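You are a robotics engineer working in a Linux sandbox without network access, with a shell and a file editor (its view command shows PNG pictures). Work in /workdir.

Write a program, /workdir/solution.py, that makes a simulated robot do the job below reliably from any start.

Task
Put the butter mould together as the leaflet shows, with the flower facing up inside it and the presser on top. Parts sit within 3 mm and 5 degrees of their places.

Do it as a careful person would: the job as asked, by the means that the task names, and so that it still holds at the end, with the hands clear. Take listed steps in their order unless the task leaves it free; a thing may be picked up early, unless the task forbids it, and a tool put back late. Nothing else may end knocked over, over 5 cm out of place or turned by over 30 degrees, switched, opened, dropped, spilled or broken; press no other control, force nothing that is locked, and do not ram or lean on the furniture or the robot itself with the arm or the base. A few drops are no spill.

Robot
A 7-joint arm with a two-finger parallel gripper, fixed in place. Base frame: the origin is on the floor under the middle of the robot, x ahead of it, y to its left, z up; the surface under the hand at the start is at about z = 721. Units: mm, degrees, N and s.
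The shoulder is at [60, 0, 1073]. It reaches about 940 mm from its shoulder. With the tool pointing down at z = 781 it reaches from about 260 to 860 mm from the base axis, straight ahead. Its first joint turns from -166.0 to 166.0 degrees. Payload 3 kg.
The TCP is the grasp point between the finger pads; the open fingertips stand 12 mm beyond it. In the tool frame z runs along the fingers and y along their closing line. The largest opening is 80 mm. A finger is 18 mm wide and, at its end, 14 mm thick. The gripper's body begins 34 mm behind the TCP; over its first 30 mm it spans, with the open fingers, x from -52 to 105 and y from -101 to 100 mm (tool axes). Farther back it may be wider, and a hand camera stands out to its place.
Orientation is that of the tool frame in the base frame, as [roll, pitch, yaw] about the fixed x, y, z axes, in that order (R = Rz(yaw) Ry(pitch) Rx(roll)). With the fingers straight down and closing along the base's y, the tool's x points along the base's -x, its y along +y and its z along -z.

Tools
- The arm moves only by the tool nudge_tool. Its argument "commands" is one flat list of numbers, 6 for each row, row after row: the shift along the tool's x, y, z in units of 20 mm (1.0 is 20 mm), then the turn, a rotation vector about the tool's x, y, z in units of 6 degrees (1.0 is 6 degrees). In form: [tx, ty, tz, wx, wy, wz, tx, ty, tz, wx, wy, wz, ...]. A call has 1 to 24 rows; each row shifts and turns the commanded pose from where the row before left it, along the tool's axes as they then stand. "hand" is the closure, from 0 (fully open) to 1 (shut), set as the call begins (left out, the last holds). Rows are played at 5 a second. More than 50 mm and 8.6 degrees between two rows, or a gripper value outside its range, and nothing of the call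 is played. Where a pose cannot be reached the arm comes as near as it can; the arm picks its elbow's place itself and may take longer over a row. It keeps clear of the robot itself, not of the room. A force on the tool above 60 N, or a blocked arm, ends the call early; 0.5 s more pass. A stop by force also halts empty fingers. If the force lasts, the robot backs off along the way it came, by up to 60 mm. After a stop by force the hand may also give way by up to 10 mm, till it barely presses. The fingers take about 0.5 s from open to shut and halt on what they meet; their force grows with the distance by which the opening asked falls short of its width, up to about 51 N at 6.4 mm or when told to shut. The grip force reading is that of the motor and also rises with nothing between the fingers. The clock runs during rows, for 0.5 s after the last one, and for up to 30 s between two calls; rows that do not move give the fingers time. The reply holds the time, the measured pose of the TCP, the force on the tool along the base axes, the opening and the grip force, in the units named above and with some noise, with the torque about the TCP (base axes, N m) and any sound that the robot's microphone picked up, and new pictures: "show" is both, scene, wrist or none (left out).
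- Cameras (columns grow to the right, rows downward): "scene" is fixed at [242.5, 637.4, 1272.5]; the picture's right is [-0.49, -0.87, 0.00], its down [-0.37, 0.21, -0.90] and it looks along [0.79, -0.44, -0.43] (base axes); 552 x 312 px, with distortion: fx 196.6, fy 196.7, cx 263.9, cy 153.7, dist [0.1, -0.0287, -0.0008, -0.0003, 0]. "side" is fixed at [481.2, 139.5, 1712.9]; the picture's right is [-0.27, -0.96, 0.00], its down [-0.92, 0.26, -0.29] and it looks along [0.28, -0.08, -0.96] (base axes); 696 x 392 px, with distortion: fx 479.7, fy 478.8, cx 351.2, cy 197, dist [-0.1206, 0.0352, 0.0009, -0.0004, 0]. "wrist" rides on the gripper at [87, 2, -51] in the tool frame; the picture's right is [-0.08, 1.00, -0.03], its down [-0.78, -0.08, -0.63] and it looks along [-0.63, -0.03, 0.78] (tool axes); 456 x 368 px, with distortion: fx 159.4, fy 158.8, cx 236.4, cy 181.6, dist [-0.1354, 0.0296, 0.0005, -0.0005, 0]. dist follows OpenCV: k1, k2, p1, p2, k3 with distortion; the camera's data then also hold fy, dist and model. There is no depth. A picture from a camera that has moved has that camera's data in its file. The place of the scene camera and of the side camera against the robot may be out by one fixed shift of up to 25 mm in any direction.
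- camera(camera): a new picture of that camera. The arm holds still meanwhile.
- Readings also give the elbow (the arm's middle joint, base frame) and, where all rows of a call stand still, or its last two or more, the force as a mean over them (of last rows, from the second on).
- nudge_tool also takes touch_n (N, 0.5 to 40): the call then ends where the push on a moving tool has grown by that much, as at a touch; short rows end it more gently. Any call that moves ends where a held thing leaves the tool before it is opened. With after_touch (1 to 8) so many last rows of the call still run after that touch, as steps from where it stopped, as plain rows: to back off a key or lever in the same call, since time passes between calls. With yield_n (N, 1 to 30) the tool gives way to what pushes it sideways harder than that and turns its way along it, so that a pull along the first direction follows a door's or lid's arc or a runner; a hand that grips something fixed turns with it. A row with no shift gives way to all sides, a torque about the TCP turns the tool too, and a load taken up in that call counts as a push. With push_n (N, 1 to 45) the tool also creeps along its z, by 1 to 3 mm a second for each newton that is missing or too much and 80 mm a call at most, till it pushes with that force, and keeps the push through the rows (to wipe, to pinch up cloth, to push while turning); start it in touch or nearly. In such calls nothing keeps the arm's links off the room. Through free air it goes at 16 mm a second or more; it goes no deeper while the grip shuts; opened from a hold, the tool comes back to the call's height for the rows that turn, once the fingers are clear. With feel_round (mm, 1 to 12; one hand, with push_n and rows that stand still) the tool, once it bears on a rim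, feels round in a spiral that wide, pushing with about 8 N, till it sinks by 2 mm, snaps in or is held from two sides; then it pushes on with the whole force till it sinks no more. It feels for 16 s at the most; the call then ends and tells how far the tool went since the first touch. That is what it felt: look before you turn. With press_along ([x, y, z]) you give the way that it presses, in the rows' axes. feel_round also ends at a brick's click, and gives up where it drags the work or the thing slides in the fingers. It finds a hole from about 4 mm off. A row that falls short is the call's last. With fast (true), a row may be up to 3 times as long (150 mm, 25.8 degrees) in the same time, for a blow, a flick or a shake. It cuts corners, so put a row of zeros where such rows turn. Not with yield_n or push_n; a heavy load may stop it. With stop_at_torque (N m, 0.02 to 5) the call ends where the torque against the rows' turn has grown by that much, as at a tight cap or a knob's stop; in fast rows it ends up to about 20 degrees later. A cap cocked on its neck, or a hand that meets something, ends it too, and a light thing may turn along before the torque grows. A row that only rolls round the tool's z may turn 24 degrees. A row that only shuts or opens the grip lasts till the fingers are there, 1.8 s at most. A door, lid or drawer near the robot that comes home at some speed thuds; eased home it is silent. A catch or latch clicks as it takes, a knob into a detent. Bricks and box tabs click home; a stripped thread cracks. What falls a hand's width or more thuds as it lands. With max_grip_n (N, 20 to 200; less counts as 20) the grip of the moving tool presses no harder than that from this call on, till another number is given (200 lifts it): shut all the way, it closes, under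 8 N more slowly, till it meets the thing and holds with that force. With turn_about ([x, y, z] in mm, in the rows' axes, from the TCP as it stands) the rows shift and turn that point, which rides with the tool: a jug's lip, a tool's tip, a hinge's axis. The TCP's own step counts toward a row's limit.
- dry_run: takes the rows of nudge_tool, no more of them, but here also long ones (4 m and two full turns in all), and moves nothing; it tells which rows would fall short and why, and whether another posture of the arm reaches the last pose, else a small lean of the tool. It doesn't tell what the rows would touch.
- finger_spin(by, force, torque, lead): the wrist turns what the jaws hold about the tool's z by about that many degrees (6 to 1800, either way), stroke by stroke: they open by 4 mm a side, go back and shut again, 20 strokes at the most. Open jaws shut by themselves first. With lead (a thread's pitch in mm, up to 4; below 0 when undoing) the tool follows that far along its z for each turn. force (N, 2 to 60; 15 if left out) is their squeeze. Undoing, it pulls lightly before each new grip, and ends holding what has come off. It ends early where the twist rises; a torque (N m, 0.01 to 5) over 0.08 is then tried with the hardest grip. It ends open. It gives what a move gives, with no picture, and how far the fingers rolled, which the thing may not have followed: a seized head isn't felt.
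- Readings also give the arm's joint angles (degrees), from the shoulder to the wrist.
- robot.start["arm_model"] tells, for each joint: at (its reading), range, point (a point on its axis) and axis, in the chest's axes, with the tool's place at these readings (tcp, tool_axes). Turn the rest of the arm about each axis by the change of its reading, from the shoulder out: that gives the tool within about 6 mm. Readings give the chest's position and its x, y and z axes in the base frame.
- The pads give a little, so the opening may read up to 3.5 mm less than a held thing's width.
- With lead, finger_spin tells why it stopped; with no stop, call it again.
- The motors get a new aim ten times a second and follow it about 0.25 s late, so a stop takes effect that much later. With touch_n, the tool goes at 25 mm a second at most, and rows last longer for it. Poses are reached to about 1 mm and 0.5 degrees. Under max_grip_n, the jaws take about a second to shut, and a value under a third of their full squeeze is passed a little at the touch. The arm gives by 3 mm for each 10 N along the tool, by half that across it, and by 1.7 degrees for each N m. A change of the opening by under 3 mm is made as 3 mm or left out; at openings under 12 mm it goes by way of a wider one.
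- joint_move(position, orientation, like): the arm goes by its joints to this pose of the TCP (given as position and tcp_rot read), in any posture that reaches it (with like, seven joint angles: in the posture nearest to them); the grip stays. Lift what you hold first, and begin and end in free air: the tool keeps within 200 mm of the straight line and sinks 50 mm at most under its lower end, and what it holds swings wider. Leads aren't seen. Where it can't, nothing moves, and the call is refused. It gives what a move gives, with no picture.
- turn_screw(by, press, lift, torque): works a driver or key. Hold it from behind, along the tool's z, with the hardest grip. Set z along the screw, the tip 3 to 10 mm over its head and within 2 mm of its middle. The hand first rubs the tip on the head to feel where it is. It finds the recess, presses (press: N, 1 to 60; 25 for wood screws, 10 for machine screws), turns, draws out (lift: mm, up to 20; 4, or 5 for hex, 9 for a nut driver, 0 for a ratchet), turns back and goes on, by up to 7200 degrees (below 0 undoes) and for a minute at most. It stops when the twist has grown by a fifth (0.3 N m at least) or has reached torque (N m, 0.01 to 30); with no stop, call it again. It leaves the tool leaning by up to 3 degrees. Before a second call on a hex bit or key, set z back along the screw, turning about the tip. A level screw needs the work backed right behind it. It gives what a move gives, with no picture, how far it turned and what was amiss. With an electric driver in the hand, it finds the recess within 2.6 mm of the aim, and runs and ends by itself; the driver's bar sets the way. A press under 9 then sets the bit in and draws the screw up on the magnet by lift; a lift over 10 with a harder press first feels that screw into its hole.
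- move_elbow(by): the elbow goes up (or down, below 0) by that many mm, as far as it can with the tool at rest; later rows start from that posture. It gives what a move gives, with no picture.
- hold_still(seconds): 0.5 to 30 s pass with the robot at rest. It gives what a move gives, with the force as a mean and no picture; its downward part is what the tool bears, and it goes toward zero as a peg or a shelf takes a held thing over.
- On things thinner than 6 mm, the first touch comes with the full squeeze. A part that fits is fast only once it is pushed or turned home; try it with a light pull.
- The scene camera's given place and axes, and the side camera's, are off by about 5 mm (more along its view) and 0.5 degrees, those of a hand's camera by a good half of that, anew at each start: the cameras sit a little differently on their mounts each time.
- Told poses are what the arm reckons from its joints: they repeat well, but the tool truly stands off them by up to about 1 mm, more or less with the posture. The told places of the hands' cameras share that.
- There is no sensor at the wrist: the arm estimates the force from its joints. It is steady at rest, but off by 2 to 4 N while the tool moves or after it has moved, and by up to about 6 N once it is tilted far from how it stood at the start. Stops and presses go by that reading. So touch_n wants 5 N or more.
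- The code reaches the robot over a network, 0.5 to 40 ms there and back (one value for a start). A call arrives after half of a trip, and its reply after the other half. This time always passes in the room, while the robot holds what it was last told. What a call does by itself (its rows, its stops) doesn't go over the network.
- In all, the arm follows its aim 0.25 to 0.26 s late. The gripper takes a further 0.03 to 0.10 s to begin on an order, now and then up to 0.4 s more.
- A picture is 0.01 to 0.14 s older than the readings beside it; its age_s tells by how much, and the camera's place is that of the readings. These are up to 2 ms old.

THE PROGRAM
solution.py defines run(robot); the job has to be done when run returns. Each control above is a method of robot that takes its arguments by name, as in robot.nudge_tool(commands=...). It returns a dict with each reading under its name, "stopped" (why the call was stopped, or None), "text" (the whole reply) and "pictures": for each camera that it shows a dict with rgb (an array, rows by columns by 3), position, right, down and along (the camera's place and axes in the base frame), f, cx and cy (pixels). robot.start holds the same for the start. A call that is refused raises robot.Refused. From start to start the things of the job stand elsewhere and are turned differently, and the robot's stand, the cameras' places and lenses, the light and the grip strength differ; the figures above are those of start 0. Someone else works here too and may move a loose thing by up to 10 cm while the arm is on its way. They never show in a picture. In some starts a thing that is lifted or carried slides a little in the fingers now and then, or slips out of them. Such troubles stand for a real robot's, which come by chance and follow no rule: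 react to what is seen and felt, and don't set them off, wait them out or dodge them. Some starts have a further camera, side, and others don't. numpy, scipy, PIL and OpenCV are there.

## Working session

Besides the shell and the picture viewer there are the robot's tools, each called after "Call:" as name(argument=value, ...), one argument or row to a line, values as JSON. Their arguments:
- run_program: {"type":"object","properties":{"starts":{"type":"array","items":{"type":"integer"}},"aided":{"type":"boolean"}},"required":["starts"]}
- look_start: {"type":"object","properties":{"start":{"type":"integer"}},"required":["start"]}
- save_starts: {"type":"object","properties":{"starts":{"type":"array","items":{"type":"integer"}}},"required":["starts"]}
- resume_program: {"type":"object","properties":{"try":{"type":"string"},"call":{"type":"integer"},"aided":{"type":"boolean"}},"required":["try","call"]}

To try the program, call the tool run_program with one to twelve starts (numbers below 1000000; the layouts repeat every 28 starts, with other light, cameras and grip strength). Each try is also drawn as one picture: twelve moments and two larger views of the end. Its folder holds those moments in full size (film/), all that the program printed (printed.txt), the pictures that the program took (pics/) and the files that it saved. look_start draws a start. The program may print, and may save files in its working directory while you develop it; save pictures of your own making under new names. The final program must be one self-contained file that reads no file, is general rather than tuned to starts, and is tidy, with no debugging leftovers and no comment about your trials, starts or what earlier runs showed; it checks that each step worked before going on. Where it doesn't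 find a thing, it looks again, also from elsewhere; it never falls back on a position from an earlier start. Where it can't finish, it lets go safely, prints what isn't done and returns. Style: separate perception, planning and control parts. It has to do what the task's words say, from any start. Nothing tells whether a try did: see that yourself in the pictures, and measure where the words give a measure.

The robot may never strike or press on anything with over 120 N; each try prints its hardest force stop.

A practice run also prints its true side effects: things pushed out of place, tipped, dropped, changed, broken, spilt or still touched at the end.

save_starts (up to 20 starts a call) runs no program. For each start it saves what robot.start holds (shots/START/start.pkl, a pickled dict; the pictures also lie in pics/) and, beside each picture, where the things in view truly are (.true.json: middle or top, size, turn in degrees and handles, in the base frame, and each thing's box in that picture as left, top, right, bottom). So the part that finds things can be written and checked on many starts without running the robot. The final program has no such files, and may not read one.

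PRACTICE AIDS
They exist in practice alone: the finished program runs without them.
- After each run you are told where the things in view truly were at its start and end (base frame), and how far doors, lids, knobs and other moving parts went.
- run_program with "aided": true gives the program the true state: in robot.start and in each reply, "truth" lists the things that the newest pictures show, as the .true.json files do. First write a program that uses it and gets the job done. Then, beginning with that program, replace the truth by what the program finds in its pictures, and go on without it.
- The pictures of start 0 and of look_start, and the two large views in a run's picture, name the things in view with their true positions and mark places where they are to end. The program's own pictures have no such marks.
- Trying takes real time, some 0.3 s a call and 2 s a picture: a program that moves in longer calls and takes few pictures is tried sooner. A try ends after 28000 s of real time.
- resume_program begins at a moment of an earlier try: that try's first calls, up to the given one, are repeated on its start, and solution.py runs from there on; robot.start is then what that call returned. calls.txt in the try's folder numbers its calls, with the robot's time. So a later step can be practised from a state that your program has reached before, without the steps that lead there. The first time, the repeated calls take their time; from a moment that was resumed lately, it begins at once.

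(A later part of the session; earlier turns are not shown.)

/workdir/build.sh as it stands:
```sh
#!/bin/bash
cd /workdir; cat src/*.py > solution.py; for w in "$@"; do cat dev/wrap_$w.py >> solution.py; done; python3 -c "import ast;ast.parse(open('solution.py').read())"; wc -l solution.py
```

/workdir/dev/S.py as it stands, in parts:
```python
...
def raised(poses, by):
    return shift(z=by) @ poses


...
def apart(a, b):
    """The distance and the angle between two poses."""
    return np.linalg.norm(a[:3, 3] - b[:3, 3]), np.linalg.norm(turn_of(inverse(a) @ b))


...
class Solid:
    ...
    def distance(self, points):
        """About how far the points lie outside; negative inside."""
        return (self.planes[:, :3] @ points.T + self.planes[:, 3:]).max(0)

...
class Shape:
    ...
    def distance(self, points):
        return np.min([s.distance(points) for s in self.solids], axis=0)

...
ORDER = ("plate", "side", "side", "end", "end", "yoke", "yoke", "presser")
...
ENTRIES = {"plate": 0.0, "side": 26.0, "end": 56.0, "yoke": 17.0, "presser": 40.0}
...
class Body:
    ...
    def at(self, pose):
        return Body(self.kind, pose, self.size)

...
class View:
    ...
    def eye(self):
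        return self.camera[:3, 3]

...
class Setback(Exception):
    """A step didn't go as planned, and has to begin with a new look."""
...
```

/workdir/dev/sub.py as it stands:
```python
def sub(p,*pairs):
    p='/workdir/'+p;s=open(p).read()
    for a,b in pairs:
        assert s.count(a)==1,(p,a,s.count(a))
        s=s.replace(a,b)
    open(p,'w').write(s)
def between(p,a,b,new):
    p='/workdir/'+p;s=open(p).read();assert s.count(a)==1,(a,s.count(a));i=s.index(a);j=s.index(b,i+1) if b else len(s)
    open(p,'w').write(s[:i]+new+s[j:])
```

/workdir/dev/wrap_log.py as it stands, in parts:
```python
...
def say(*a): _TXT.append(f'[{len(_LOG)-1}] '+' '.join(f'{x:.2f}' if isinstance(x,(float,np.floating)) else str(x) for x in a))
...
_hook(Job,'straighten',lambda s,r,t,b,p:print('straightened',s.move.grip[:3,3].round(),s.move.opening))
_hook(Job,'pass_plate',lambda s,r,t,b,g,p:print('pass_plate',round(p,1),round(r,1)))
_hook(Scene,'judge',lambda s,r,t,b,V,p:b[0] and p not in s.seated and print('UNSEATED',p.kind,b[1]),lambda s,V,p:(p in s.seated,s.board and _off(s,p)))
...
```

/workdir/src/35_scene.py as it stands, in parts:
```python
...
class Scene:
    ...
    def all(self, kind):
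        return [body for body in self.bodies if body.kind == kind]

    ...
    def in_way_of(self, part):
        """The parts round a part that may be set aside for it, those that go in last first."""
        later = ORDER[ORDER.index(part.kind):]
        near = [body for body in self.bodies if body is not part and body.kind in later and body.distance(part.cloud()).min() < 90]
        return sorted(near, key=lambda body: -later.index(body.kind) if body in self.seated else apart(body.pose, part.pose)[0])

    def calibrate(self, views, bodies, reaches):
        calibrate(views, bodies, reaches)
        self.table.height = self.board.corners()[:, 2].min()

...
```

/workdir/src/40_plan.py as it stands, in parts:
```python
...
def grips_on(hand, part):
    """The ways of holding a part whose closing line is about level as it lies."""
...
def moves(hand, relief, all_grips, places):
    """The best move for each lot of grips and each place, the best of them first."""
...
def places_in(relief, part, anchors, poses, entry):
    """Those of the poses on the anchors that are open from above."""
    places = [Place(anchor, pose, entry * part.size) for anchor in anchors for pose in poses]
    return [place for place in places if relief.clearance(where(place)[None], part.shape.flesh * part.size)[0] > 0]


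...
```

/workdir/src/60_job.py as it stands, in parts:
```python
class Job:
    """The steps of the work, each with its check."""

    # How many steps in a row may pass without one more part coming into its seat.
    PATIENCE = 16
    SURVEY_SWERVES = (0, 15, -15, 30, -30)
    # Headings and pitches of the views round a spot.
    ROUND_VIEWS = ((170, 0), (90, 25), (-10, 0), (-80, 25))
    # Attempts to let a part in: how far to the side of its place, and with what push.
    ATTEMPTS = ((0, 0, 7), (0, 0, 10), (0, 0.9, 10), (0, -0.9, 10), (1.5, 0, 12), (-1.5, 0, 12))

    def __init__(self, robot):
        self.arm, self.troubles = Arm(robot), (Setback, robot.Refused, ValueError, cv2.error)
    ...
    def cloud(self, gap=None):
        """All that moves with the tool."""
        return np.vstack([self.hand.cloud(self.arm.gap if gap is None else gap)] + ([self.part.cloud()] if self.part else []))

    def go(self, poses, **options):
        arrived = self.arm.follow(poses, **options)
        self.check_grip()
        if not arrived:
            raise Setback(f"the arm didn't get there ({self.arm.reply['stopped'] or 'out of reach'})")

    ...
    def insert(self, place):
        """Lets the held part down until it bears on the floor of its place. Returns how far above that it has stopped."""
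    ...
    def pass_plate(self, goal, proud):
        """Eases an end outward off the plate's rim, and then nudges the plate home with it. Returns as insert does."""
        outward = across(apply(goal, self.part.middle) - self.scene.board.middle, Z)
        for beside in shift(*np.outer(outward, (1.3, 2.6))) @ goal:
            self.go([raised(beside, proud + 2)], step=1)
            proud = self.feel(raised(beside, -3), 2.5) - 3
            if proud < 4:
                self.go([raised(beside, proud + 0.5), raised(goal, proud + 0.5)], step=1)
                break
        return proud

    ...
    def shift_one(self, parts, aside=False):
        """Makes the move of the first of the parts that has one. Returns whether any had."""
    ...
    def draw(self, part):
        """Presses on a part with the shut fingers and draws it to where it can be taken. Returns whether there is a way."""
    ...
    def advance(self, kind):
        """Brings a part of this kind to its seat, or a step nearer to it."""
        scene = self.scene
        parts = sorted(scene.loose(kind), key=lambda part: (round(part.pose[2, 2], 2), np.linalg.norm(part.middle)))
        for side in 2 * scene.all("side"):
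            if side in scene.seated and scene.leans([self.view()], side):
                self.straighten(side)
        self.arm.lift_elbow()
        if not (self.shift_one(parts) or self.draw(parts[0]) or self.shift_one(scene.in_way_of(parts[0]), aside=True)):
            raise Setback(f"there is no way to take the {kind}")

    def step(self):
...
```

View /workdir/runs/022_start123/film.png

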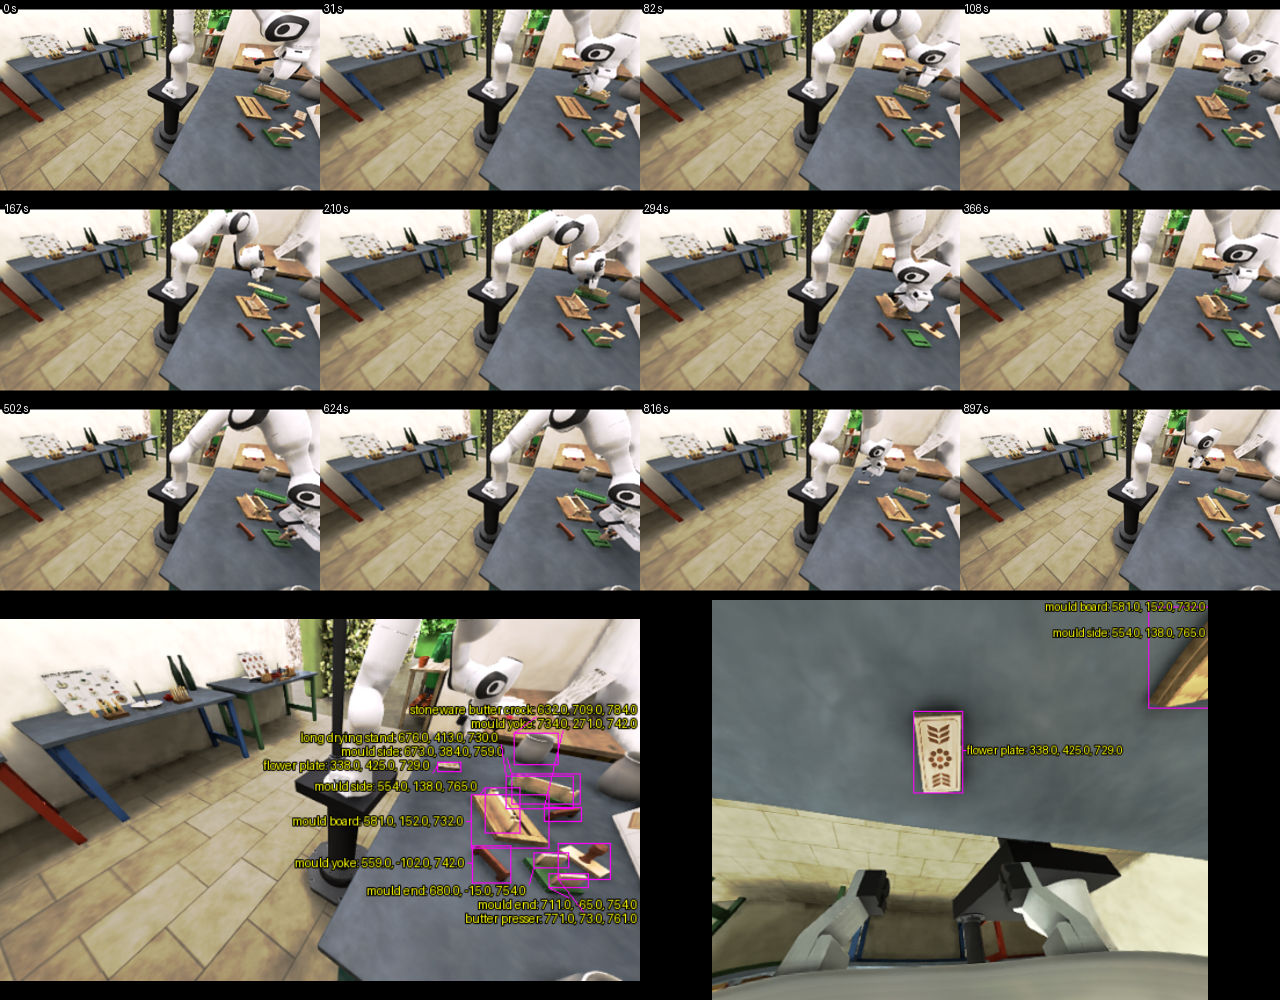

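```bash
cd /workdir && cat src/35_scene.py
```

```text
# How far a body may be from where it is thought to be: three shifts and three turns.
ON_TABLE = (3, 3, 0.05, 0.005, 0.005, 2)
IN_SLOT = (2, 2, 0.3, 1.5, 0.1, 1.5)
IN_MOULD = (1, 1, 1, 1, 1, 1)
BARELY = (0.3, 0.3, 0.3, 0.3, 0.3, 0.3)
ANYHOW = (3, 3, 3, 3, 3, 3)
# How well pictures bear out a body: enough to keep it, to accept it for want of better, and to search no further.
SEEN, FOUND, WELL_SEEN = 0.45, 0.58, 0.85
# By how much support another pose of a part has to beat its seat to be believed.
CLEAR_LEAD = 60

Find = namedtuple("Find", "quality body")


def best_first(finds):
    return sorted(finds, key=lambda find: -find.quality)


class Scene:
    """What is known of the things on the table."""

    KIT = ("board", "leaflet", "long stand", "side", "side", "short stand", "end", "end", "presser", "plate", "yoke", "yoke")

    def __init__(self, lens):
        self.lens, self.table = lens, Table(NOMINAL_TABLE)
        self.bodies, self.seated, self.lost, self.markings = [], [], [], []

    def all(self, kind):
        return [body for body in self.bodies if body.kind == kind]

    def loose(self, kind):
        return [body for body in self.all(kind) if body not in self.seated]

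    def missing(self):
        return lacking(self.KIT, self.bodies)

    def to_do(self):
        return lacking(ORDER, self.seated)

    @property
    def board(self):
        return next(iter(self.all("board")), None)

    @property
    def size(self):
        return self.board.size if self.board else NOMINAL_SIZE

    def relief(self, *left_out):
        return Relief(self.table, [body for body in self.bodies if body not in left_out and not body.held])

    def slots(self, kind):
        """The places of this kind of part in its stand's frame, each both ways round."""
        slot = shift(0, STAND_SLOT_Y * self.size, (STAND_SLOT_FLOOR + SHAPES[kind].high[2]) * self.size)
        return combined([slot, HALF_TURN @ slot], [np.eye(4), HALF_TURN])

    def seats(self, kind):
        """The places of this kind of part in the board's frame, each in every way that the part fits it."""
        seat = SEATS[kind].copy()
        seat[:3, 3] *= self.size
        twins = [seat, HALF_TURN @ seat][:ORDER.count(kind)]
        return combined(twins, [np.eye(4)] if kind == "side" else [np.eye(4), HALF_TURN])

    def nearest_seat(self, part):
        return min(self.board.pose @ self.seats(part.kind), key=lambda seat: sum(apart(seat, part.pose)))

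    def in_stand(self, part):
        return any(max(apart(slot, part.pose)) < 8 for stand in self.all(STANDS.get(part.kind))
                   for slot in stand.pose @ self.slots(part.kind))

    def group(self, body):
        """A body, and the parts that go with it if it is moved."""
        if body.kind == "board":
            return [body] + self.seated
        return [body] + [part for part in self.bodies if STANDS.get(part.kind) == body.kind and self.in_stand(part)]

    def freedom(self, body):
        if self.in_stand(body):
            return IN_SLOT
        if body.kind in ORDER[1:] and self.misfit(body) < 1.2:
            return BARELY if body.kind in ("end", "presser") else IN_MOULD
        feet = np.sort(body.corners()[:, 2])[:3] - self.table.height
        flat = any(np.abs(feet - level).max() < 1 for level in (0, 2 * SHAPES["board"].high[2] * self.size))
        return ON_TABLE if flat else ANYHOW

    def upright(self):
        return [body for body in self.bodies if body.kind != "leaflet" and not body.held and body.pose[2, 2] > 0.99]

    def in_way_of(self, part):
        """The parts round a part that may be set aside for it, those that go in last first."""
        later = ORDER[ORDER.index(part.kind):]
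        near = [body for body in self.bodies if body is not part and body.kind in later and body.distance(part.cloud()).min() < 90]
        return sorted(near, key=lambda body: -later.index(body.kind) if body in self.seated else apart(body.pose, part.pose)[0])

    def calibrate(self, views, bodies, reaches):
        calibrate(views, bodies, reaches)
        self.table.height = self.board.corners()[:, 2].min()

    def track(self, views, body):
        freedom = self.freedom(body)
        return track(views, self.group(body), self.bodies, BARELY if freedom == ANYHOW and len(views) == 1 else freedom)

    def misfit(self, part):
        """How many times the tolerance a part is off its nearest seat."""
        if not self.board:
            return np.inf
        off = inverse(self.nearest_seat(part)) @ part.pose
        errors = np.hypot(*off[:2, 3]), abs(off[2, 3]), np.linalg.norm(turn_of(off))
        return np.divide(errors, PLATE_TOLERANCE if part.kind == "plate" else GUIDED_TOLERANCE).max()

    def unseat(self, part):
        self.seated = [body for body in self.seated if body is not part]

    def judge(self, views, part):
        """Notes whether a part sits in its place: as it was measured, or as the views bear that out about as well."""
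        likely = part in self.seated or self.misfit(part) < 3
        self.unseat(part)
        if likely:
            others, seat = [body for body in self.bodies if body is not part], self.nearest_seat(part)
            fits = self.misfit(part) < 1 or support(views, part.at(seat), others) > support(views, part, others) - CLEAR_LEAD
            if fits and all(apart(body.pose, seat)[0] > 10 for body in self.seated):
                part.pose = seat
                self.seated.append(part)

    def leans(self, views, side):
        """Whether a side in its seat is tipped outward, as an end may leave it."""
        others, foot = [body for body in self.bodies if body is not side], shift(0, *-side.half[1:])
        tipped = side.pose @ foot @ turn(np.outer(np.arange(11), X)) @ inverse(foot)
        supports = [support(views, side.at(pose), others) for pose in tipped]
        return max(supports[3:]) > max(supports[:3]) + CLEAR_LEAD

    def lose(self, body):
        self.bodies.remove(body)
        self.unseat(body)
        self.lost.append(body)

    def has_room_for(self, body):
        flesh = apply(body.pose, body.shape.flesh * body.size)
        return all((other.distance(flesh) < 0).mean() < 0.1 for other in self.bodies if not other.held)

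    def update(self, views):
        """Checks all that the views show, and searches for what isn't where it was or isn't known yet."""
        for carrier in self.all("board") + self.all("long stand") + self.all("short stand"):
            if in_sight(views, carrier, self.bodies) and self.track(views, carrier) < FOUND:
                self.follow(views, self.group(carrier))
        for part in [body for body in self.bodies if body.kind in ORDER and not body.held]:
            if in_sight(views, part, self.bodies):
                if self.track(views, part) < (FOUND if part in self.seated else WELL_SEEN):
                    self.lose(part)
                else:
                    self.judge(views, part)
        self.discover(views, self.missing())

    def follow(self, views, group):
        """Searches for the board or a stand, which has been moved with all that is in it."""
        self.bodies, everything = [body for body in self.bodies if body not in group], self.bodies
        finds = self.search(views, group[0].kind)
        self.bodies = everything
        if finds:
            carry(group, min(finds[0].body.pose @ [np.eye(4), HALF_TURN], key=lambda pose: apart(pose, group[0].pose)[1]))
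        for body in [] if finds else group:
            self.lose(body)

    def discover(self, views, kinds):
        """Searches for bodies of these kinds. Doubtful parts have to make do with what the clear ones leave."""
        doubtful = []
        for kind in kinds:
            finds = self.search_leaflet(views) if kind == "leaflet" else self.search(views, kind)
            if finds and (kind not in ORDER or finds[0].quality > WELL_SEEN):
                self.accept(views, finds[0].body)
            else:
                doubtful += finds
        for _, body in best_first(doubtful):
            if body.kind in self.missing() and self.has_room_for(body) and in_sight(views, body, self.bodies + [body]):
                self.accept(views, body)

    def note_markings(self, views):
        """An end's outline hardly tells top from foot, so its wood is learnt while it stands as it was set out."""
        self.markings = self.markings or [marking(views, end, self.bodies) for end in self.all("end") if self.in_stand(end)]

    def facing(self, views, part):
        """Of the poses that give a part about the same outline, the one that its flower, edges or wood bear out."""
        def sign(way):
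            if way.kind == "plate":
                return flower_sign(views, way, self.bodies)
            if way.kind == "side":
                return support(views, way, self.bodies) / 100
            return max((marking(views, way, self.bodies) @ known for known in self.markings), default=0)

        turns = turn(np.outer(np.arange(0, 360, 90 if part.kind == "end" else 180), Y))
        return max(part.pose @ combined(turns, [np.eye(4), HALF_TURN]), key=lambda pose: sign(part.at(pose)) + 0.1 * pose[2, 2])

    def accept(self, views, body):
        if body.kind in ("plate", "side", "end") and self.misfit(body) > 1.2:
            body.pose = self.facing(views, body)
        self.bodies.append(body)
        self.lost = [old for old in self.lost if old.kind in self.missing()]
        if body.kind in ORDER:
            self.judge(views, body)

    def search(self, views, kind):
        """What may be one more body of this kind, the likeliest first."""
        body = Body(kind, np.eye(4), self.size)
        finder, finds = Finder(views, body, self.bodies), []
        for poses, freedom, favour in self.guesses(finder):
            for body.pose in poses:
                fit(views, [body], self.bodies, freedom)
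                quality = finder.quality(body.pose) + favour
                if quality > (FOUND if kind in ORDER else SEEN) and self.has_room_for(body):
                    finds.append(Find(quality, body.at(body.pose)))
            if any(find.quality > WELL_SEEN for find in finds):
                break
        return best_first(finds)

    def guesses(self, finder):
        """Poses in which a missing body may be, in lots from the likeliest on, each with its freedom and favour."""
        body, relief = finder.body, self.relief()
        lost = [old for old in self.lost if old.kind == body.kind and body.kind in ORDER]
        for old in lost:
            yield [old.pose], self.freedom(old), 0.05
        for stand in self.all(STANDS.get(body.kind)):
            yield stand.pose @ self.slots(body.kind)[::2], IN_SLOT, 0.05
        if lost and self.board:
            yield self.board.pose @ self.seats(body.kind), IN_MOULD, 0
        spots, ups, poses = self.table.spots(), UPS.get(body.kind, [Z]), []
        bare = spots[relief.height(spots, 3) < self.table.height + 1]
        core = min(body.shape.solids, key=lambda solid: solid.distance(np.zeros((1, 3)))[0])
        for up in ups:
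            likely = bare[finder.tinge(bare - (body.shape.corners @ up).min() * body.size * Z, core.colour) > 0.45]
            if len(likely):
                count = int(np.clip(len(likely) * 1000 / finder.blur ** 2, 1000, 30000))
                poses += list(finder.best(finder.scatter(relief, likely, [up], count), ON_TABLE, 3))
        yield poses, ON_TABLE, 0
        for old in lost:
            near = old.middle + finder.random.normal(size=(5000, 3)) * 45
            for ways in (ups, unit(finder.random.normal(size=(2000, 3)))):
                yield finder.best(finder.scatter(relief, near, ways, 100000), ANYHOW, 12), ANYHOW, -0.05

    def search_leaflet(self, views):
        """The leaflet has a size of its own, stands well back and about faces the robot. In doubt it counts as large."""
        spots, finds = self.table.covered(), []
        spots = thinned(spots[np.linalg.norm(spots[:, :2], axis=1) > 500], 900)
        poses = combined(shift(*spots.T) @ turn(np.outer(bearing(spots.T) - 90, Z)), turn(np.outer(steps(24, 8), Z)))
        for size in (1.05, 0.95, 1.0, 1.1, 1.15):
            body = Body("leaflet", np.eye(4), size)
            finder = Finder(views, body, self.bodies, least_rim=60)
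            poses = finder.best(raised(poses, self.table.height + body.half[2] - poses[:, 2, 3]), ON_TABLE, 4)
            finds += [Find(rate + size / 4, body.at(pose)) for rate, pose in zip(finder.rate(poses, 3), poses) if rate > 0.3]
        return best_first(finds)
```

```bash
cd /workdir && cat src/40_plan.py
```

```text
# ======================================================================================
# Planning
# ======================================================================================

SHOULDER = np.array([60.0, 0.0, 1073.0])
UPPER_ARM, FOREARM, FOREARM_KINK, WRIST_OFFSET, HAND_LENGTH = 326.6, 392.8, 12.1, 88.0, 207.0
TAKE_PLAYS, RELEASE_PLAYS = (20.0, 9.0), (16.0, 7.0)

# A place for a part: on which body (None for the table), how it lies there, and how deep it goes in.
Place = namedtuple("Place", "anchor pose entry")
# Ways of holding a part: tool poses in its frame with their costs, its width there, and the fingers' opening.
Grips = namedtuple("Grips", "poses costs width opening")
Move = namedtuple("Move", "grip width opening place cost")


def where(place):
    return place.pose if place.anchor is None else place.anchor.pose @ place.pose


def azimuth(point):
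    return bearing(point - SHOULDER)


def posture(poses):
    """For tool poses, with the elbow up: the arm's stretch, and the wrist's swivel, bend and roll."""
    axis = poses[..., :3, 2]
    flange = poses[..., :3, 3] - HAND_LENGTH * axis - SHOULDER
    forearm = unit(flange)
    for _ in range(4):
        wrist = flange - WRIST_OFFSET * across(forearm, axis)
        stretch = np.linalg.norm(wrist, axis=-1)
        cosine = (stretch ** 2 + FOREARM ** 2 - UPPER_ARM ** 2) / (2 * stretch * FOREARM)
        droop = (np.arccos(np.clip(cosine, -1, 1)) + np.radians(FOREARM_KINK))[..., None]
        forearm = np.cos(droop) * unit(wrist) + np.sin(droop) * across(-Z, unit(wrist))
    offset = across(forearm, axis)
    swivel = angle_between(across(axis, forearm), across(-wrist, forearm))
    roll = np.arctan2(-dot(offset, poses[..., :3, 1]), -dot(offset, poses[..., :3, 0]))
    return stretch, swivel, angle_between(axis, forearm), wrap(45 - np.degrees(roll)) - 45


def strain(poses):
    """How near tool poses bring the arm to its limits; infinite beyond them."""
    stretch, swivel, bend, roll = posture(poses)
    nearness = np.array([ramp(stretch, 675, 715), ramp(stretch, 300, 250), ramp(swivel, 80, 115), ramp(bend, 28, 12),
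                         ramp(bend, 150, 170), ramp(roll, 90, 112), ramp(roll, -180, -202)])
    return np.where(nearness.max(0) < 1, 4 * (nearness ** 2).sum(0), np.inf)


def lean_of(poses):
    return np.degrees(np.arccos(np.clip(-poses[..., 2, 2], -1, 1)))


def tool_at(position, heading, lean=np.zeros(3)):
    """The tool turned to a heading while it points down, then leant by a rotation vector."""
    return shift(*position) @ turn(lean) @ turn(heading * Z) @ DOWN


def heading_and_lean(pose):
    """Undoes tool_at. The heading counts whole turns as the arm's last joint needs them."""
    lean = swing(-Z, pose[:3, 2])
    heading = bearing((turn(-lean) @ pose @ DOWN)[:3, 0])
    unwound = azimuth(pose[:3, 3]) - posture(pose)[3]
    return unwound + wrap(heading - unwound), lean


class Hand:
    """The room that the hand needs."""

    def __init__(self, lens):
        self.solids = hand_solids(lens.mount[:3, 3])
        fingers, body = Shape(finger_solids(2.0)), Shape(self.solids, 14.0)
        self.fingers = np.vstack([fingers.corners, fingers.points[::2], fingers.skin[fingers.skin_normals[:, 2] > 0.5]])
        self.body = np.vstack([body.corners, body.points[body.points[:, 2] > -110][::4],
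                               body.points[body.points[:, 2] <= -110][::12], body.skin[body.skin_normals[:, 2] > 0.5]])

    def finger_cloud(self, gap):
        return self.fingers + np.outer(np.sign(self.fingers[:, 1]) * (gap / 2 - 1), Y)

    def cloud(self, gap):
        return np.vstack([self.finger_cloud(gap), self.body])

    def crowding(self, relief, poses, gap, wanted=True):
        """How near things come to the hand in these poses; infinite where they touch, or the pose isn't wanted."""
        cost = np.full(len(poses), np.inf)
        free = np.flatnonzero(np.broadcast_to(wanted, len(poses)))
        free = free[relief.clearance(poses[free], self.finger_cloud(gap), 1) > 1.3]
        free = free[relief.clearance(poses[free], self.body, 3) > 3]
        cost[free] = 3 * ramp(relief.clearance(poses[free], self.body, 14), 8, -8)
        return cost

    def clears(self, part, grips):
        """With which grips the part stays clear of the palm and the camera."""
        def least(some):
            points = apply(inverse(some), np.vstack([thinned(part.shape.corners, 30), thinned(part.shape.points, 80)]) * part.size)
            near = np.minimum(*[solid.distance(points.reshape(-1, 3)) for solid in self.solids[:2]])
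            return near.reshape(points.shape[:2]).min(1)
        return in_batches(least, grips) > 3


def route(relief, cloud, start, goal):
    """Tool poses that lead up, over everything and down to the goal. cloud is what moves with the tool."""
    (heading_a, lean_a), (heading_b, lean_b) = heading_and_lean(start), heading_and_lean(goal)
    a, b = np.r_[start[:3, 3], heading_a, lean_a], np.r_[goal[:3, 3], heading_b, lean_b]
    sweep = np.linalg.norm((b - a)[3:])

    def poses(count):
        return np.array([tool_at(row[:3], row[3], row[4:]) for row in np.linspace(a, b, int(count) + 2)])

    fine = poses((np.linalg.norm((b - a)[:2]) + 2 * sweep) / 15)
    needed = fine[:, 2, 3] - relief.clearance(fine, cloud, 14) + 18
    a[2], b[2] = max(a[2], needed.max()), max(b[2], needed.max())
    return [*poses(sweep / 40), goal]


def viewpoint(lens, relief, cloud, target, distance, heading, pitch):
    """A tool pose that shows the target: as near as may be to this heading from its azimuth, and this pitch."""
    out = azimuth(target)
    swerve, stoop, back = grid(steps(40, 20), np.arange(0, 50, 10), np.arange(-80, 300, 40)).T
    poses = turn(np.outer(stoop, direction(out - 90))) @ turn(np.outer(out + heading + swerve, Z)) @ DOWN @ turn(pitch * Y)
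    sight = apply(poses @ lens.mount, [distance * unit(Z - 0.18 * Y)])[:, 0]
    poses[:, :3, 3] = target - sight - np.outer(back, direction(out))
    poses = raised(poses, np.maximum(25 - relief.clearance(poses, cloud, 14), 0))
    return poses[np.argmin(2 * strain(poses) + (swerve / 25) ** 2 + (stoop / 20) ** 2 + (back / 50) ** 2)]


def effort(poses):
    return strain(poses) + (lean_of(poses) / 22) ** 2


def grips_along(part, axis, width, points):
    """The grips along one closing line that cover enough of the part: tool poses in its frame, and their costs."""
    approach = X if abs(axis[2]) > 0.5 else -Z
    square = np.eye(4)
    square[:3, :3] = np.column_stack([np.cross(axis, approach), axis, approach])
    turns = combined(combined(turn(np.outer(np.arange(0, 360, 5), axis)), square), [np.eye(4), HALF_TURN])
    backs, skin = np.arange(0, 16, 1.5), (width / 2 - 3) * part.size

    def cover(poses):
        pads = apply(poses, grid([-skin, skin], [-6, 0, 6], [-4, 1, 6, 10.5])[:, (1, 0, 2)]) / part.size
        return (part.shape.distance(pads.reshape(-1, 3)) < 0.5).reshape(-1, 2, 12).mean(2).min(1)

    grips = combined(combined(shift(*points.T * part.size), turns[lean_of(part.pose @ turns) < 92]), shift(z=-backs))
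    lever, depth = np.linalg.norm(grips[:, :2, 3], axis=1), dot(grips[:, :3, 3], grips[:, :3, 2])
    costs = (lever / 25) ** 2 + 0.02 * depth + 0.05 * np.resize(backs, len(grips))
    firm = cover(grips) >= 0.25
    rolls = np.array([0.0] if part.kind == "presser" else [0.0, -4, 4, -8, 8, -14, 14])
    grips = combined(grips[firm], shift(z=6) @ turn(np.outer(rolls, X)) @ shift(z=-6))
    covers = cover(grips)
    costs = (costs[firm, None] + (rolls / 2.5) ** 2).ravel() + 4 * (1 - covers) ** 2
    return grips[covers >= 0.25], costs[covers >= 0.25]


def grips_on(hand, part):
    """The ways of holding a part whose closing line is about level as it lies."""
    for axis, width, points in HOLDS[part.kind]:
        if abs(part.pose[2, :3] @ axis) < 0.7:
            poses, costs = grips_along(part, axis, width, points)
            clear = hand.clears(part, poses)
            yield Grips(poses[clear], costs[clear], width * part.size, WIDEST_GAP)


def takes(hand, relief, pose, all_grips):
    """Those of the grips with which a part in this pose can be taken."""
    for grips in all_grips:
        poses = pose @ grips.poses
        costs = grips.costs + effort(poses)
        for play in TAKE_PLAYS:
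            opening = min(grips.width + play, WIDEST_GAP)
            total = costs + hand.crowding(relief, poses, opening, np.isfinite(costs))
            good = np.isfinite(total)
            if good.any():
                yield Grips(grips.poses[good], total[good], grips.width, opening)
            costs = np.where(good, np.inf, costs + 1.5)


def moves(hand, relief, all_grips, places):
    """The best move for each lot of grips and each place, the best of them first."""
    found = []
    for grips in all_grips:
        for place in places:
            poses = where(place) @ grips.poses
            costs = grips.costs + effort(poses)
            order = np.argsort(costs)[:np.isfinite(costs).sum()]
            for some in np.split(order, np.arange(300, len(order), 300)):
                total = costs[some] + hand.crowding(relief, poses[some], grips.width + min(RELEASE_PLAYS))
                if np.isfinite(total).any():
                    found.append(Move(grips.poses[some[total.argmin()]], grips.width, grips.opening, place, total.min()))
                    break
    return sorted(found, key=lambda move: move.cost)


def pinch(hand, relief, side):
    """The move that closes the fingers round a side that leans in its seat, or None."""
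    wide = [grips._replace(width=grips.width + 10) for grips in grips_on(hand, side)]
    return next(iter(moves(hand, relief, takes(hand, relief, side.pose, wide), [Place(None, side.pose, 0.0)])), None)


def is_sure(part, move):
    """A part turns unforeseeably in a skew grip, so from there it goes to the table if it can stand on that."""
    skew = part.kind in ("plate", "yoke") and np.abs(move.grip[:3, 1]).max() < np.cos(np.radians(6))
    return move.place.anchor is None or not skew


def places_in(relief, part, anchors, poses, entry):
    """Those of the poses on the anchors that are open from above."""
    places = [Place(anchor, pose, entry * part.size) for anchor in anchors for pose in poses]
    return [place for place in places if relief.clearance(where(place)[None], part.shape.flesh * part.size)[0] > 0]


def free_spot(scene, relief):
    """The middle of a free stretch of the table within easy reach."""
    spots = scene.table.spots(70)[::3]
    room = sum(relief.height(spots, margin) < scene.table.height + 1 for margin in (70, 100, 135, 180))
    out = np.linalg.norm((spots - SHOULDER)[:, :2], axis=1)
    off = np.linalg.norm(spots - (scene.board.middle if scene.board else spots), axis=1)
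    return spots[np.argmin(((out - 500) / 110) ** 2 + off / 200 + np.take((99, 9, 3, 1, 0), room))]


def places_on_table(scene, relief, part, ups):
    """Places on the table, with one of these directions of the part up."""
    turns = combined(turn(np.outer(np.arange(0, 360, 20), Z)), turn(swing(np.array(ups), Z)))
    poses = shift(*free_spot(scene, relief)) @ raised(turns, -apply(turns, part.shape.corners * part.size)[..., 2].min(1))
    return [Place(None, pose, 0.0) for pose in poses]


def rests(scene, relief, part):
    """Places where a part can stand upright, out of the way."""
    if part.kind in STANDS:
        return places_in(relief, part, scene.all(STANDS[part.kind]), scene.slots(part.kind), STAND_SLOT_DEPTH)
    return places_on_table(scene, relief, part, [Z])


def stages(scene, relief, part, direct):
    """Lots of places for a part, from its seat back to those from which it has to be taken anew, once or twice."""
    seats = places_in(relief, part, [scene.board], scene.seats(part.kind), ENTRIES[part.kind])
    if direct:
        yield seats
    yield rests(scene, relief, part)
    if not direct and not part.held:
        yield seats
    for ups in ([X, -X], [Y, -Y], [-Z]) if part.kind != "presser" else [UPS["presser"][1:]]:
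        yield places_on_table(scene, relief, part, ups)


def fingertips_on(hand, relief, point, way):
    """The best tool pose that has the shut fingers' lowest edge on the point and can go this way, or None."""
    leans = turn(apply(turn(azimuth(point) * Z), grid(steps(30, 10), np.arange(10, -50, -5), [0])))
    poses = combined(leans, turn(np.outer(np.arange(0, 360, 15), Z)) @ DOWN)
    tips = apply(poses, grid((-9, 9), (-14, 14), [FINGERTIP]))
    weights = np.exp(-tips[..., 2:])
    poses[:, :3, 3] = point - (tips * weights).sum(1) / weights.sum(1)
    costs = np.zeros(len(poses))
    for on_way in (shift(*share * way) @ poses for share in np.linspace(0, 1, 7)):
        costs += effort(on_way)
        costs += hand.crowding(relief, on_way, 0, np.isfinite(costs))
    return poses[costs.argmin()] if np.isfinite(costs).any() else None


def drag(hand, scene, part):
    """How to draw a part that can't be taken to where it can: a tool pose that presses on it and the way, or None."""
    relief, all_grips = scene.relief(part), list(grips_on(hand, part))
    plain = [Grips(*(rows[np.argsort(grips.costs + lean_of(part.pose @ grips.poses) / 10)[:150]] for rows in grips[:2]), *grips[2:])
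             for grips in takes(hand, Relief(Table(scene.table.height), []), shift(*(X * 550 - part.middle)[:2]) @ part.pose, all_grips)]
    top = np.r_[part.middle[:2], scene.relief().height(part.middle)]
    ways = np.array([length * direction(angle) for length, angle in grid(np.arange(20, 200, 15), np.arange(0, 360, 15))])
    found = []
    for way in ways:
        slide = shift(*np.outer(np.linspace(0, 1, 12)[1:], way).T)
        if relief.clearance(slide, part.cloud(), 0).min() > -2 and relief.clearance(slide[3:], part.cloud(), 8).min() > -2:
            least = min((grips.costs.min() for grips in takes(hand, relief, slide[-1] @ part.pose, plain)), default=np.inf)
            found.append((least + np.linalg.norm(way) / 40, way))
    for cost, way in sorted(found, key=lambda entry: entry[0])[:12]:
        pose = fingertips_on(hand, relief, top, way) if np.isfinite(cost) else None
        if pose is not None:
            return pose, way
    return None
```

```bash
cd /workdir && cat src/50_arm.py; cat dev/sub.py; sed -n '/^\[108\]/,/^\[162\]/p' runs/022_start123/say.txt | cut -c1-170 | head -50
```

```text
# ======================================================================================
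# Control
# ======================================================================================

class Setback(Exception):
    """A step didn't go as planned, and has to begin with a new look."""


def split(start, poses, step, degrees):
    """The way from start through the poses, in rows of at most this length and turn."""
    way = [start]
    for pose in poses:
        a, (distance, angle) = way[-1], apart(way[-1], pose)
        count = int(np.ceil(max(distance / step, angle / degrees) - 1e-6))
        for share in np.linspace(0, 1, count + 1)[1:]:
            way.append(shift(*share * (pose - a)[:3, 3]) @ a @ turn(share * turn_of(inverse(a) @ pose)))
    return np.array(way)


def commands(way):
    rows = inverse(way[:-1]) @ way[1:]
    return np.hstack([rows[:, :3, 3] / 20, turn_of(rows) / 6]).ravel().tolist()


class Arm:
    """Moves the tool, and keeps track of the pose that it was told to take."""

    ROWS, STILL_ROWS = 24, 2

    def __init__(self, robot):
        self.robot, self.reply = robot, robot.start
        self.aim, self.doubt = self.pose, np.array([0.05, 0.01])

    @property
    def pose(self):
        return tool_pose(self.reply)

    @property
    def gap(self):
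        return self.reply["finger_gap"]

    def reaches(self, poses):
        way = split(self.aim, poses, 1000, 60)[:self.ROWS + 1]
        try:
            return len(way) < 2 or not self.robot.dry_run(commands=commands(way)).get("would fall short")
        except self.robot.Refused:
            return False

    def lift_elbow(self):
        """Brings the elbow back up if it has drifted far to one side."""
        if abs(self.reply["joint angles"][2]) > 65:
            self.reply = self.robot.move_elbow(by=150)

    def follow(self, poses, step=40.0, gap=None, touch=None, show=False):
        """Goes through the poses. Returns False if it was stopped or fell short."""
        way = split(self.aim, poses, step, 8.0)
        still = self.STILL_ROWS if show or len(way) < 2 else 0
        way = np.vstack([way] + [way[-1:]] * still)
        options = {} if gap is None else {"hand": float(np.clip(1 - gap / WIDEST_GAP, 0, 1))}
        if touch:
            options["touch_n"] = touch
        for first in range(0, len(way) - 1, self.ROWS):
            rows = way[first:first + self.ROWS + 1]
            if show and first + len(rows) == len(way):
                options["show"] = "wrist"
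            self.reply = self.robot.nudge_tool(commands=commands(rows), **options)
            if not self._arrived(rows):
                return False
        return True

    def _arrived(self, rows):
        distance, angle = apart(self.pose, rows[-1])
        if self.reply["stopped"] or distance > 6 or angle > 3:
            way = split(rows[0], rows[1:], 0.5, 0.5)
            nearest = way[np.abs(way - self.pose).dot([50, 50, 50, 1]).sum(1).argmin()]
            on_way = "on the row's line" in (self.reply["stopped"] or "")
            self.aim, self.doubt = (nearest, self.doubt + (0.1, 0)) if on_way else (self.pose, np.ones(2))
            return False
        # Rows count from the last told pose, which isn't reported: the readings slowly correct the guess at it.
        self.doubt = self.doubt + np.square(np.multiply(apart(rows[0], rows[-1]), (0.002, 0.0005))) + (0.002, 0.0002)
        gain = self.doubt / (self.doubt + (0.15, 0.08))
        self.doubt = self.doubt * (1 - gain)
        self.aim = (shift(*gain[0] * (self.pose - rows[-1])[:3, 3]) @ rows[-1]
                    @ turn(gain[1] * turn_of(inverse(rows[-1]) @ self.pose)))
        return True

def sub(p,*pairs):
    p='/workdir/'+p;s=open(p).read()
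    for a,b in pairs:
        assert s.count(a)==1,(p,a,s.count(a))
        s=s.replace(a,b)
    open(p,'w').write(s)
def between(p,a,b,new):
    p='/workdir/'+p;s=open(p).read();assert s.count(a)==1,(a,s.count(a));i=s.index(a);j=s.index(b,i+1) if b else len(s)
    open(p,'w').write(s[:i]+new+s[j:])
[108] MOVE end [711. -65. 754.] up [0. 0. 1.] grip [ 0.  0. 15.] [ 0. -1.  0.] lean 5 5 open 30 [588.   5.  41. -33.] [484.   2.  32. -11.] to board [-0. -0.  1.] cpu 1.0
[109]   track end  1 0.89 [-0.4 -0.1  0.   0.2  0.   0.1]
[111]   track end  1 0.89 [ 0.   0.  -0.  -0.4 -0.  -0.2]
[114]   track board  1 0.78 [-0.1 -0.2  0.  -0.   0.   0.1]
[115]   track board  1 0.76 [ 0.1  0.   0.  -0.   0.   0. ]
[117]   stop stopped in row 20: the force on the tool changed by as much  [594.3, 121.8, 799.0] [-1.2, -0.7, 0.4] 9.60
[119]   stop stopped in row 3: the force on the tool changed by as much a [594.8, 120.0, 799.1] [0.3, 0.0, 0.4] 9.60
[121]   stop stopped in row 4: the force on the tool changed by as much a [595.5, 119.5, 799.0] [-1.8, -0.6, 0.5] 9.60
[121] PRINT pass_plate 15.20 15.20
[121] PRINT pass_plate 15.18 15.18
[122]   track board  1 0.75 [-0.7 -0.   0.  -0.   0.  -0. ]
[124]   stop stopped in row 21: the force on the tool changed by as much  [595.0, 120.3, 798.9] [-1.5, -1.3, -0.4] 9.60
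[126]   stop stopped in row 4: the force on the tool changed by as much a [595.4, 119.6, 798.9] [-0.7, -1.3, -1.5] 9.60
[128]   stop stopped in row 3: the force on the tool changed by as much a [596.0, 118.8, 798.9] [-0.4, -1.6, -1.7] 9.60
[128] PRINT pass_plate 15.10 15.10
[128] PRINT pass_plate 15.07 15.07
[129]   track board  1 0.77 [-1.3  0.2  0.  -0.  -0.  -0.1]
[131]   stop stopped in row 21: the force on the tool changed by as much  [595.7, 118.9, 799.2] [-1.5, 0.9, 0.7] 9.60
[133]   stop stopped in row 3: the force on the tool changed by as much a [596.0, 118.0, 799.2] [-3.4, 2.4, -1.7] 9.60
[135]   stop stopped in row 3: the force on the tool changed by as much a [596.8, 116.1, 798.9] [-4.4, 1.1, -0.6] 9.60
[135] PRINT pass_plate 15.40 15.10
[135] PRINT pass_plate 15.36 15.06
[136]   track board  1 0.77 [-2.3  0.1  0.  -0.   0.   0. ]
[138]   stop stopped in row 21: the force on the tool changed by as much  [596.2, 117.9, 799.1] [-0.3, 0.9, 1.8] 9.60
[140]   stop stopped in row 4: the force on the tool changed by as much a [595.8, 116.4, 799.2] [-0.9, 1.6, -0.1] 9.60
[142]   stop stopped in row 3: the force on the tool changed by as much a [596.3, 115.8, 799.2] [-0.9, 1.4, 1.3] 9.60
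[142] PRINT pass_plate 15.30 15.40
[142] PRINT pass_plate 15.26 15.36
[143]   track board  1 0.77 [ 0.1  0.1  0.  -0.   0.   0.1]
[145]   stop stopped in row 21: the force on the tool changed by as much  [594.9, 117.1, 799.1] [-0.6, -0.7, 1.8] 9.60
[147]   stop stopped in row 3: the force on the tool changed by as much a [594.4, 115.9, 799.2] [-0.9, -1.3, 1.5] 9.60
[149]   stop stopped in row 3: the force on the tool changed by as much a [595.3, 115.1, 799.0] [-0.5, 0.0, 1.6] 9.60
[149] PRINT pass_plate 15.20 15.10
[149] PRINT pass_plate 15.24 15.14
[150]   track board  1 0.73 [-0.8 -0.2  0.  -0.  -0.  -0.2]
[152]   stop stopped in row 21: the force on the tool changed by as much  [598.0, 117.3, 799.1] [0.7, 0.5, 1.5] 9.60
[154]   stop stopped in row 3: the force on the tool changed by as much a [598.2, 116.4, 798.9] [0.6, 0.3, -0.5] 9.60
[156]   stop stopped in row 3: the force on the tool changed by as much a [598.6, 115.5, 799.0] [-0.7, 0.7, 1.0] 9.60
[156] PRINT pass_plate 15.20 15.10
[156] PRINT pass_plate 15.24 15.14
[156] PRINT Looking again: the end doesn't go in.
[161]   track board  4 0.88 [-1.8  0.6  0.  -0.  -0.   0.1]
[161]   track long stand  4 0.91 [ 0.5  1.1  0.   0.   0.  -0.1]
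[161]   track short stand  4 0.88 [ 0. -0. -0.  0.  0.  0.]
[161]   track side  4 0.79 [-0.2  0.   0.5 -0.2 -0.1  0.1]
[161]   track end  4 0.88 [-1.7 -0.5 -0.4  0.4 -0.4  0.3]
[161]   track presser  4 0.88 [ 1.2 -0.   0.   0.   0.   0.5]
[161]   track plate  4 0.90 [5.1 1.1 0.  0.  0.  0.5]
[161]   track yoke  4 0.92 [-0.1 -0.2 -0.  -0.  -0.   0.2]
[161]   track yoke  4 0.96 [-0.   0.  -0.   0.  -0.   0.2]
```

```bash
cd /workdir && cp -r src /tmp/src_before_access && python3 - <<'EOF'
import sys; sys.path.insert(0,'dev')
from sub import *
between('src/35_scene.py','    def in_way_of(self, part):','    def calibrate(self, views, bodies, reaches):','''    def round_about(self, body, kinds):
        """The parts of these kinds near a body, in the order in which they may be set aside."""
        near = [part for part in self.bodies if part is not body and part.kind in kinds and part.distance(body.cloud()).min() < 90]
        return sorted(near, key=lambda part: -ORDER.index(part.kind) if part in self.seated else apart(part.pose, body.pose)[0])

''')
sub('src/40_plan.py',('''def stages(scene, relief, part, direct):
    """Lots of places for a part, from its seat back to those from which it has to be taken anew, once or twice."""
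    seats = places_in(relief, part, [scene.board], scene.seats(part.kind), ENTRIES[part.kind])
''','''def open_seats(scene, relief, part):
    return places_in(relief, part, [scene.board], scene.seats(part.kind), ENTRIES[part.kind])


def can_seat(hand, scene, part):
    """Whether the hand has room to put the part into a seat, with any grip at all."""
    relief = scene.relief(part)
    return bool(moves(hand, relief, grips_on(hand, part.at(np.eye(4))), open_seats(scene, relief, part)))


def stages(scene, relief, part, direct):
    """Lots of places for a part, from its seat back to those from which it has to be taken anew, once or twice."""
    seats = open_seats(scene, relief, part)
'''))
sub('src/60_job.py',('''        if not (self.shift_one(parts) or self.draw(parts[0]) or self.shift_one(scene.in_way_of(parts[0]), aside=True)):
            raise Setback(f"there is no way to take the {kind}")
''','''        part, due = parts[0], set(ORDER[ORDER.index(kind):])
        if not can_seat(self.hand, scene, part) and self.shift_one(scene.round_about(scene.board, due - {kind}), aside=True):
            return
        if not (self.shift_one(parts) or self.draw(part) or self.shift_one(scene.round_about(part, due), aside=True)):
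            raise Setback(f"there is no way to take the {kind}")
'''),('PATIENCE = 16','PATIENCE = 20'),
('''            self.go([raised(beside, proud + 2)], step=1)
''','''            self.go([raised(self.arm.aim, 2), raised(beside, proud + 2)], step=1)
'''))
EOF
grep -n "in_way_of" src/*.py dev/*.py
cat > dev/wrap_bias.py <<'EOF'

# ---- development wrapper: the first time, puts the plate well off its place and overlooks that until an end is stopped by it
_TOL=PLATE_TOLERANCE;PLATE_TOLERANCE=(8,2.1,3.5);_B=[5.5]
_aim=Job.aim_at
Job.aim_at=lambda s,place,x=0.,y=0.:_aim(s,place,x+(_B[0] if s.part.kind=='plate' and place.anchor is s.scene.board else 0),y)
_pp=Job.pass_plate
def _p(s,g,p):
    global PLATE_TOLERANCE
    PLATE_TOLERANCE=_TOL;_B[0]=0
    return _pp(s,g,p)
Job.pass_plate=_p
_cs=can_seat
def can_seat(*a):
    t=time.process_time();r=_cs(*a);say('can_seat',a[2].kind,r,time.process_time()-t);return r
EOF
sed -i "s/lambda s,r,t,b,g,p:print('pass_plate'/lambda s,r,t,b,g,p:say('pass_plate'/" dev/wrap_log.py
./build.sh log bias
```

```text
dev/S.py:1018:    def in_way_of(self, part):
dev/S.py:1805:        if not (self.shift_one(parts) or self.draw(parts[0]) or self.shift_one(scene.in_way_of(parts[0]), aside=True)):
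1965 solution.py
```

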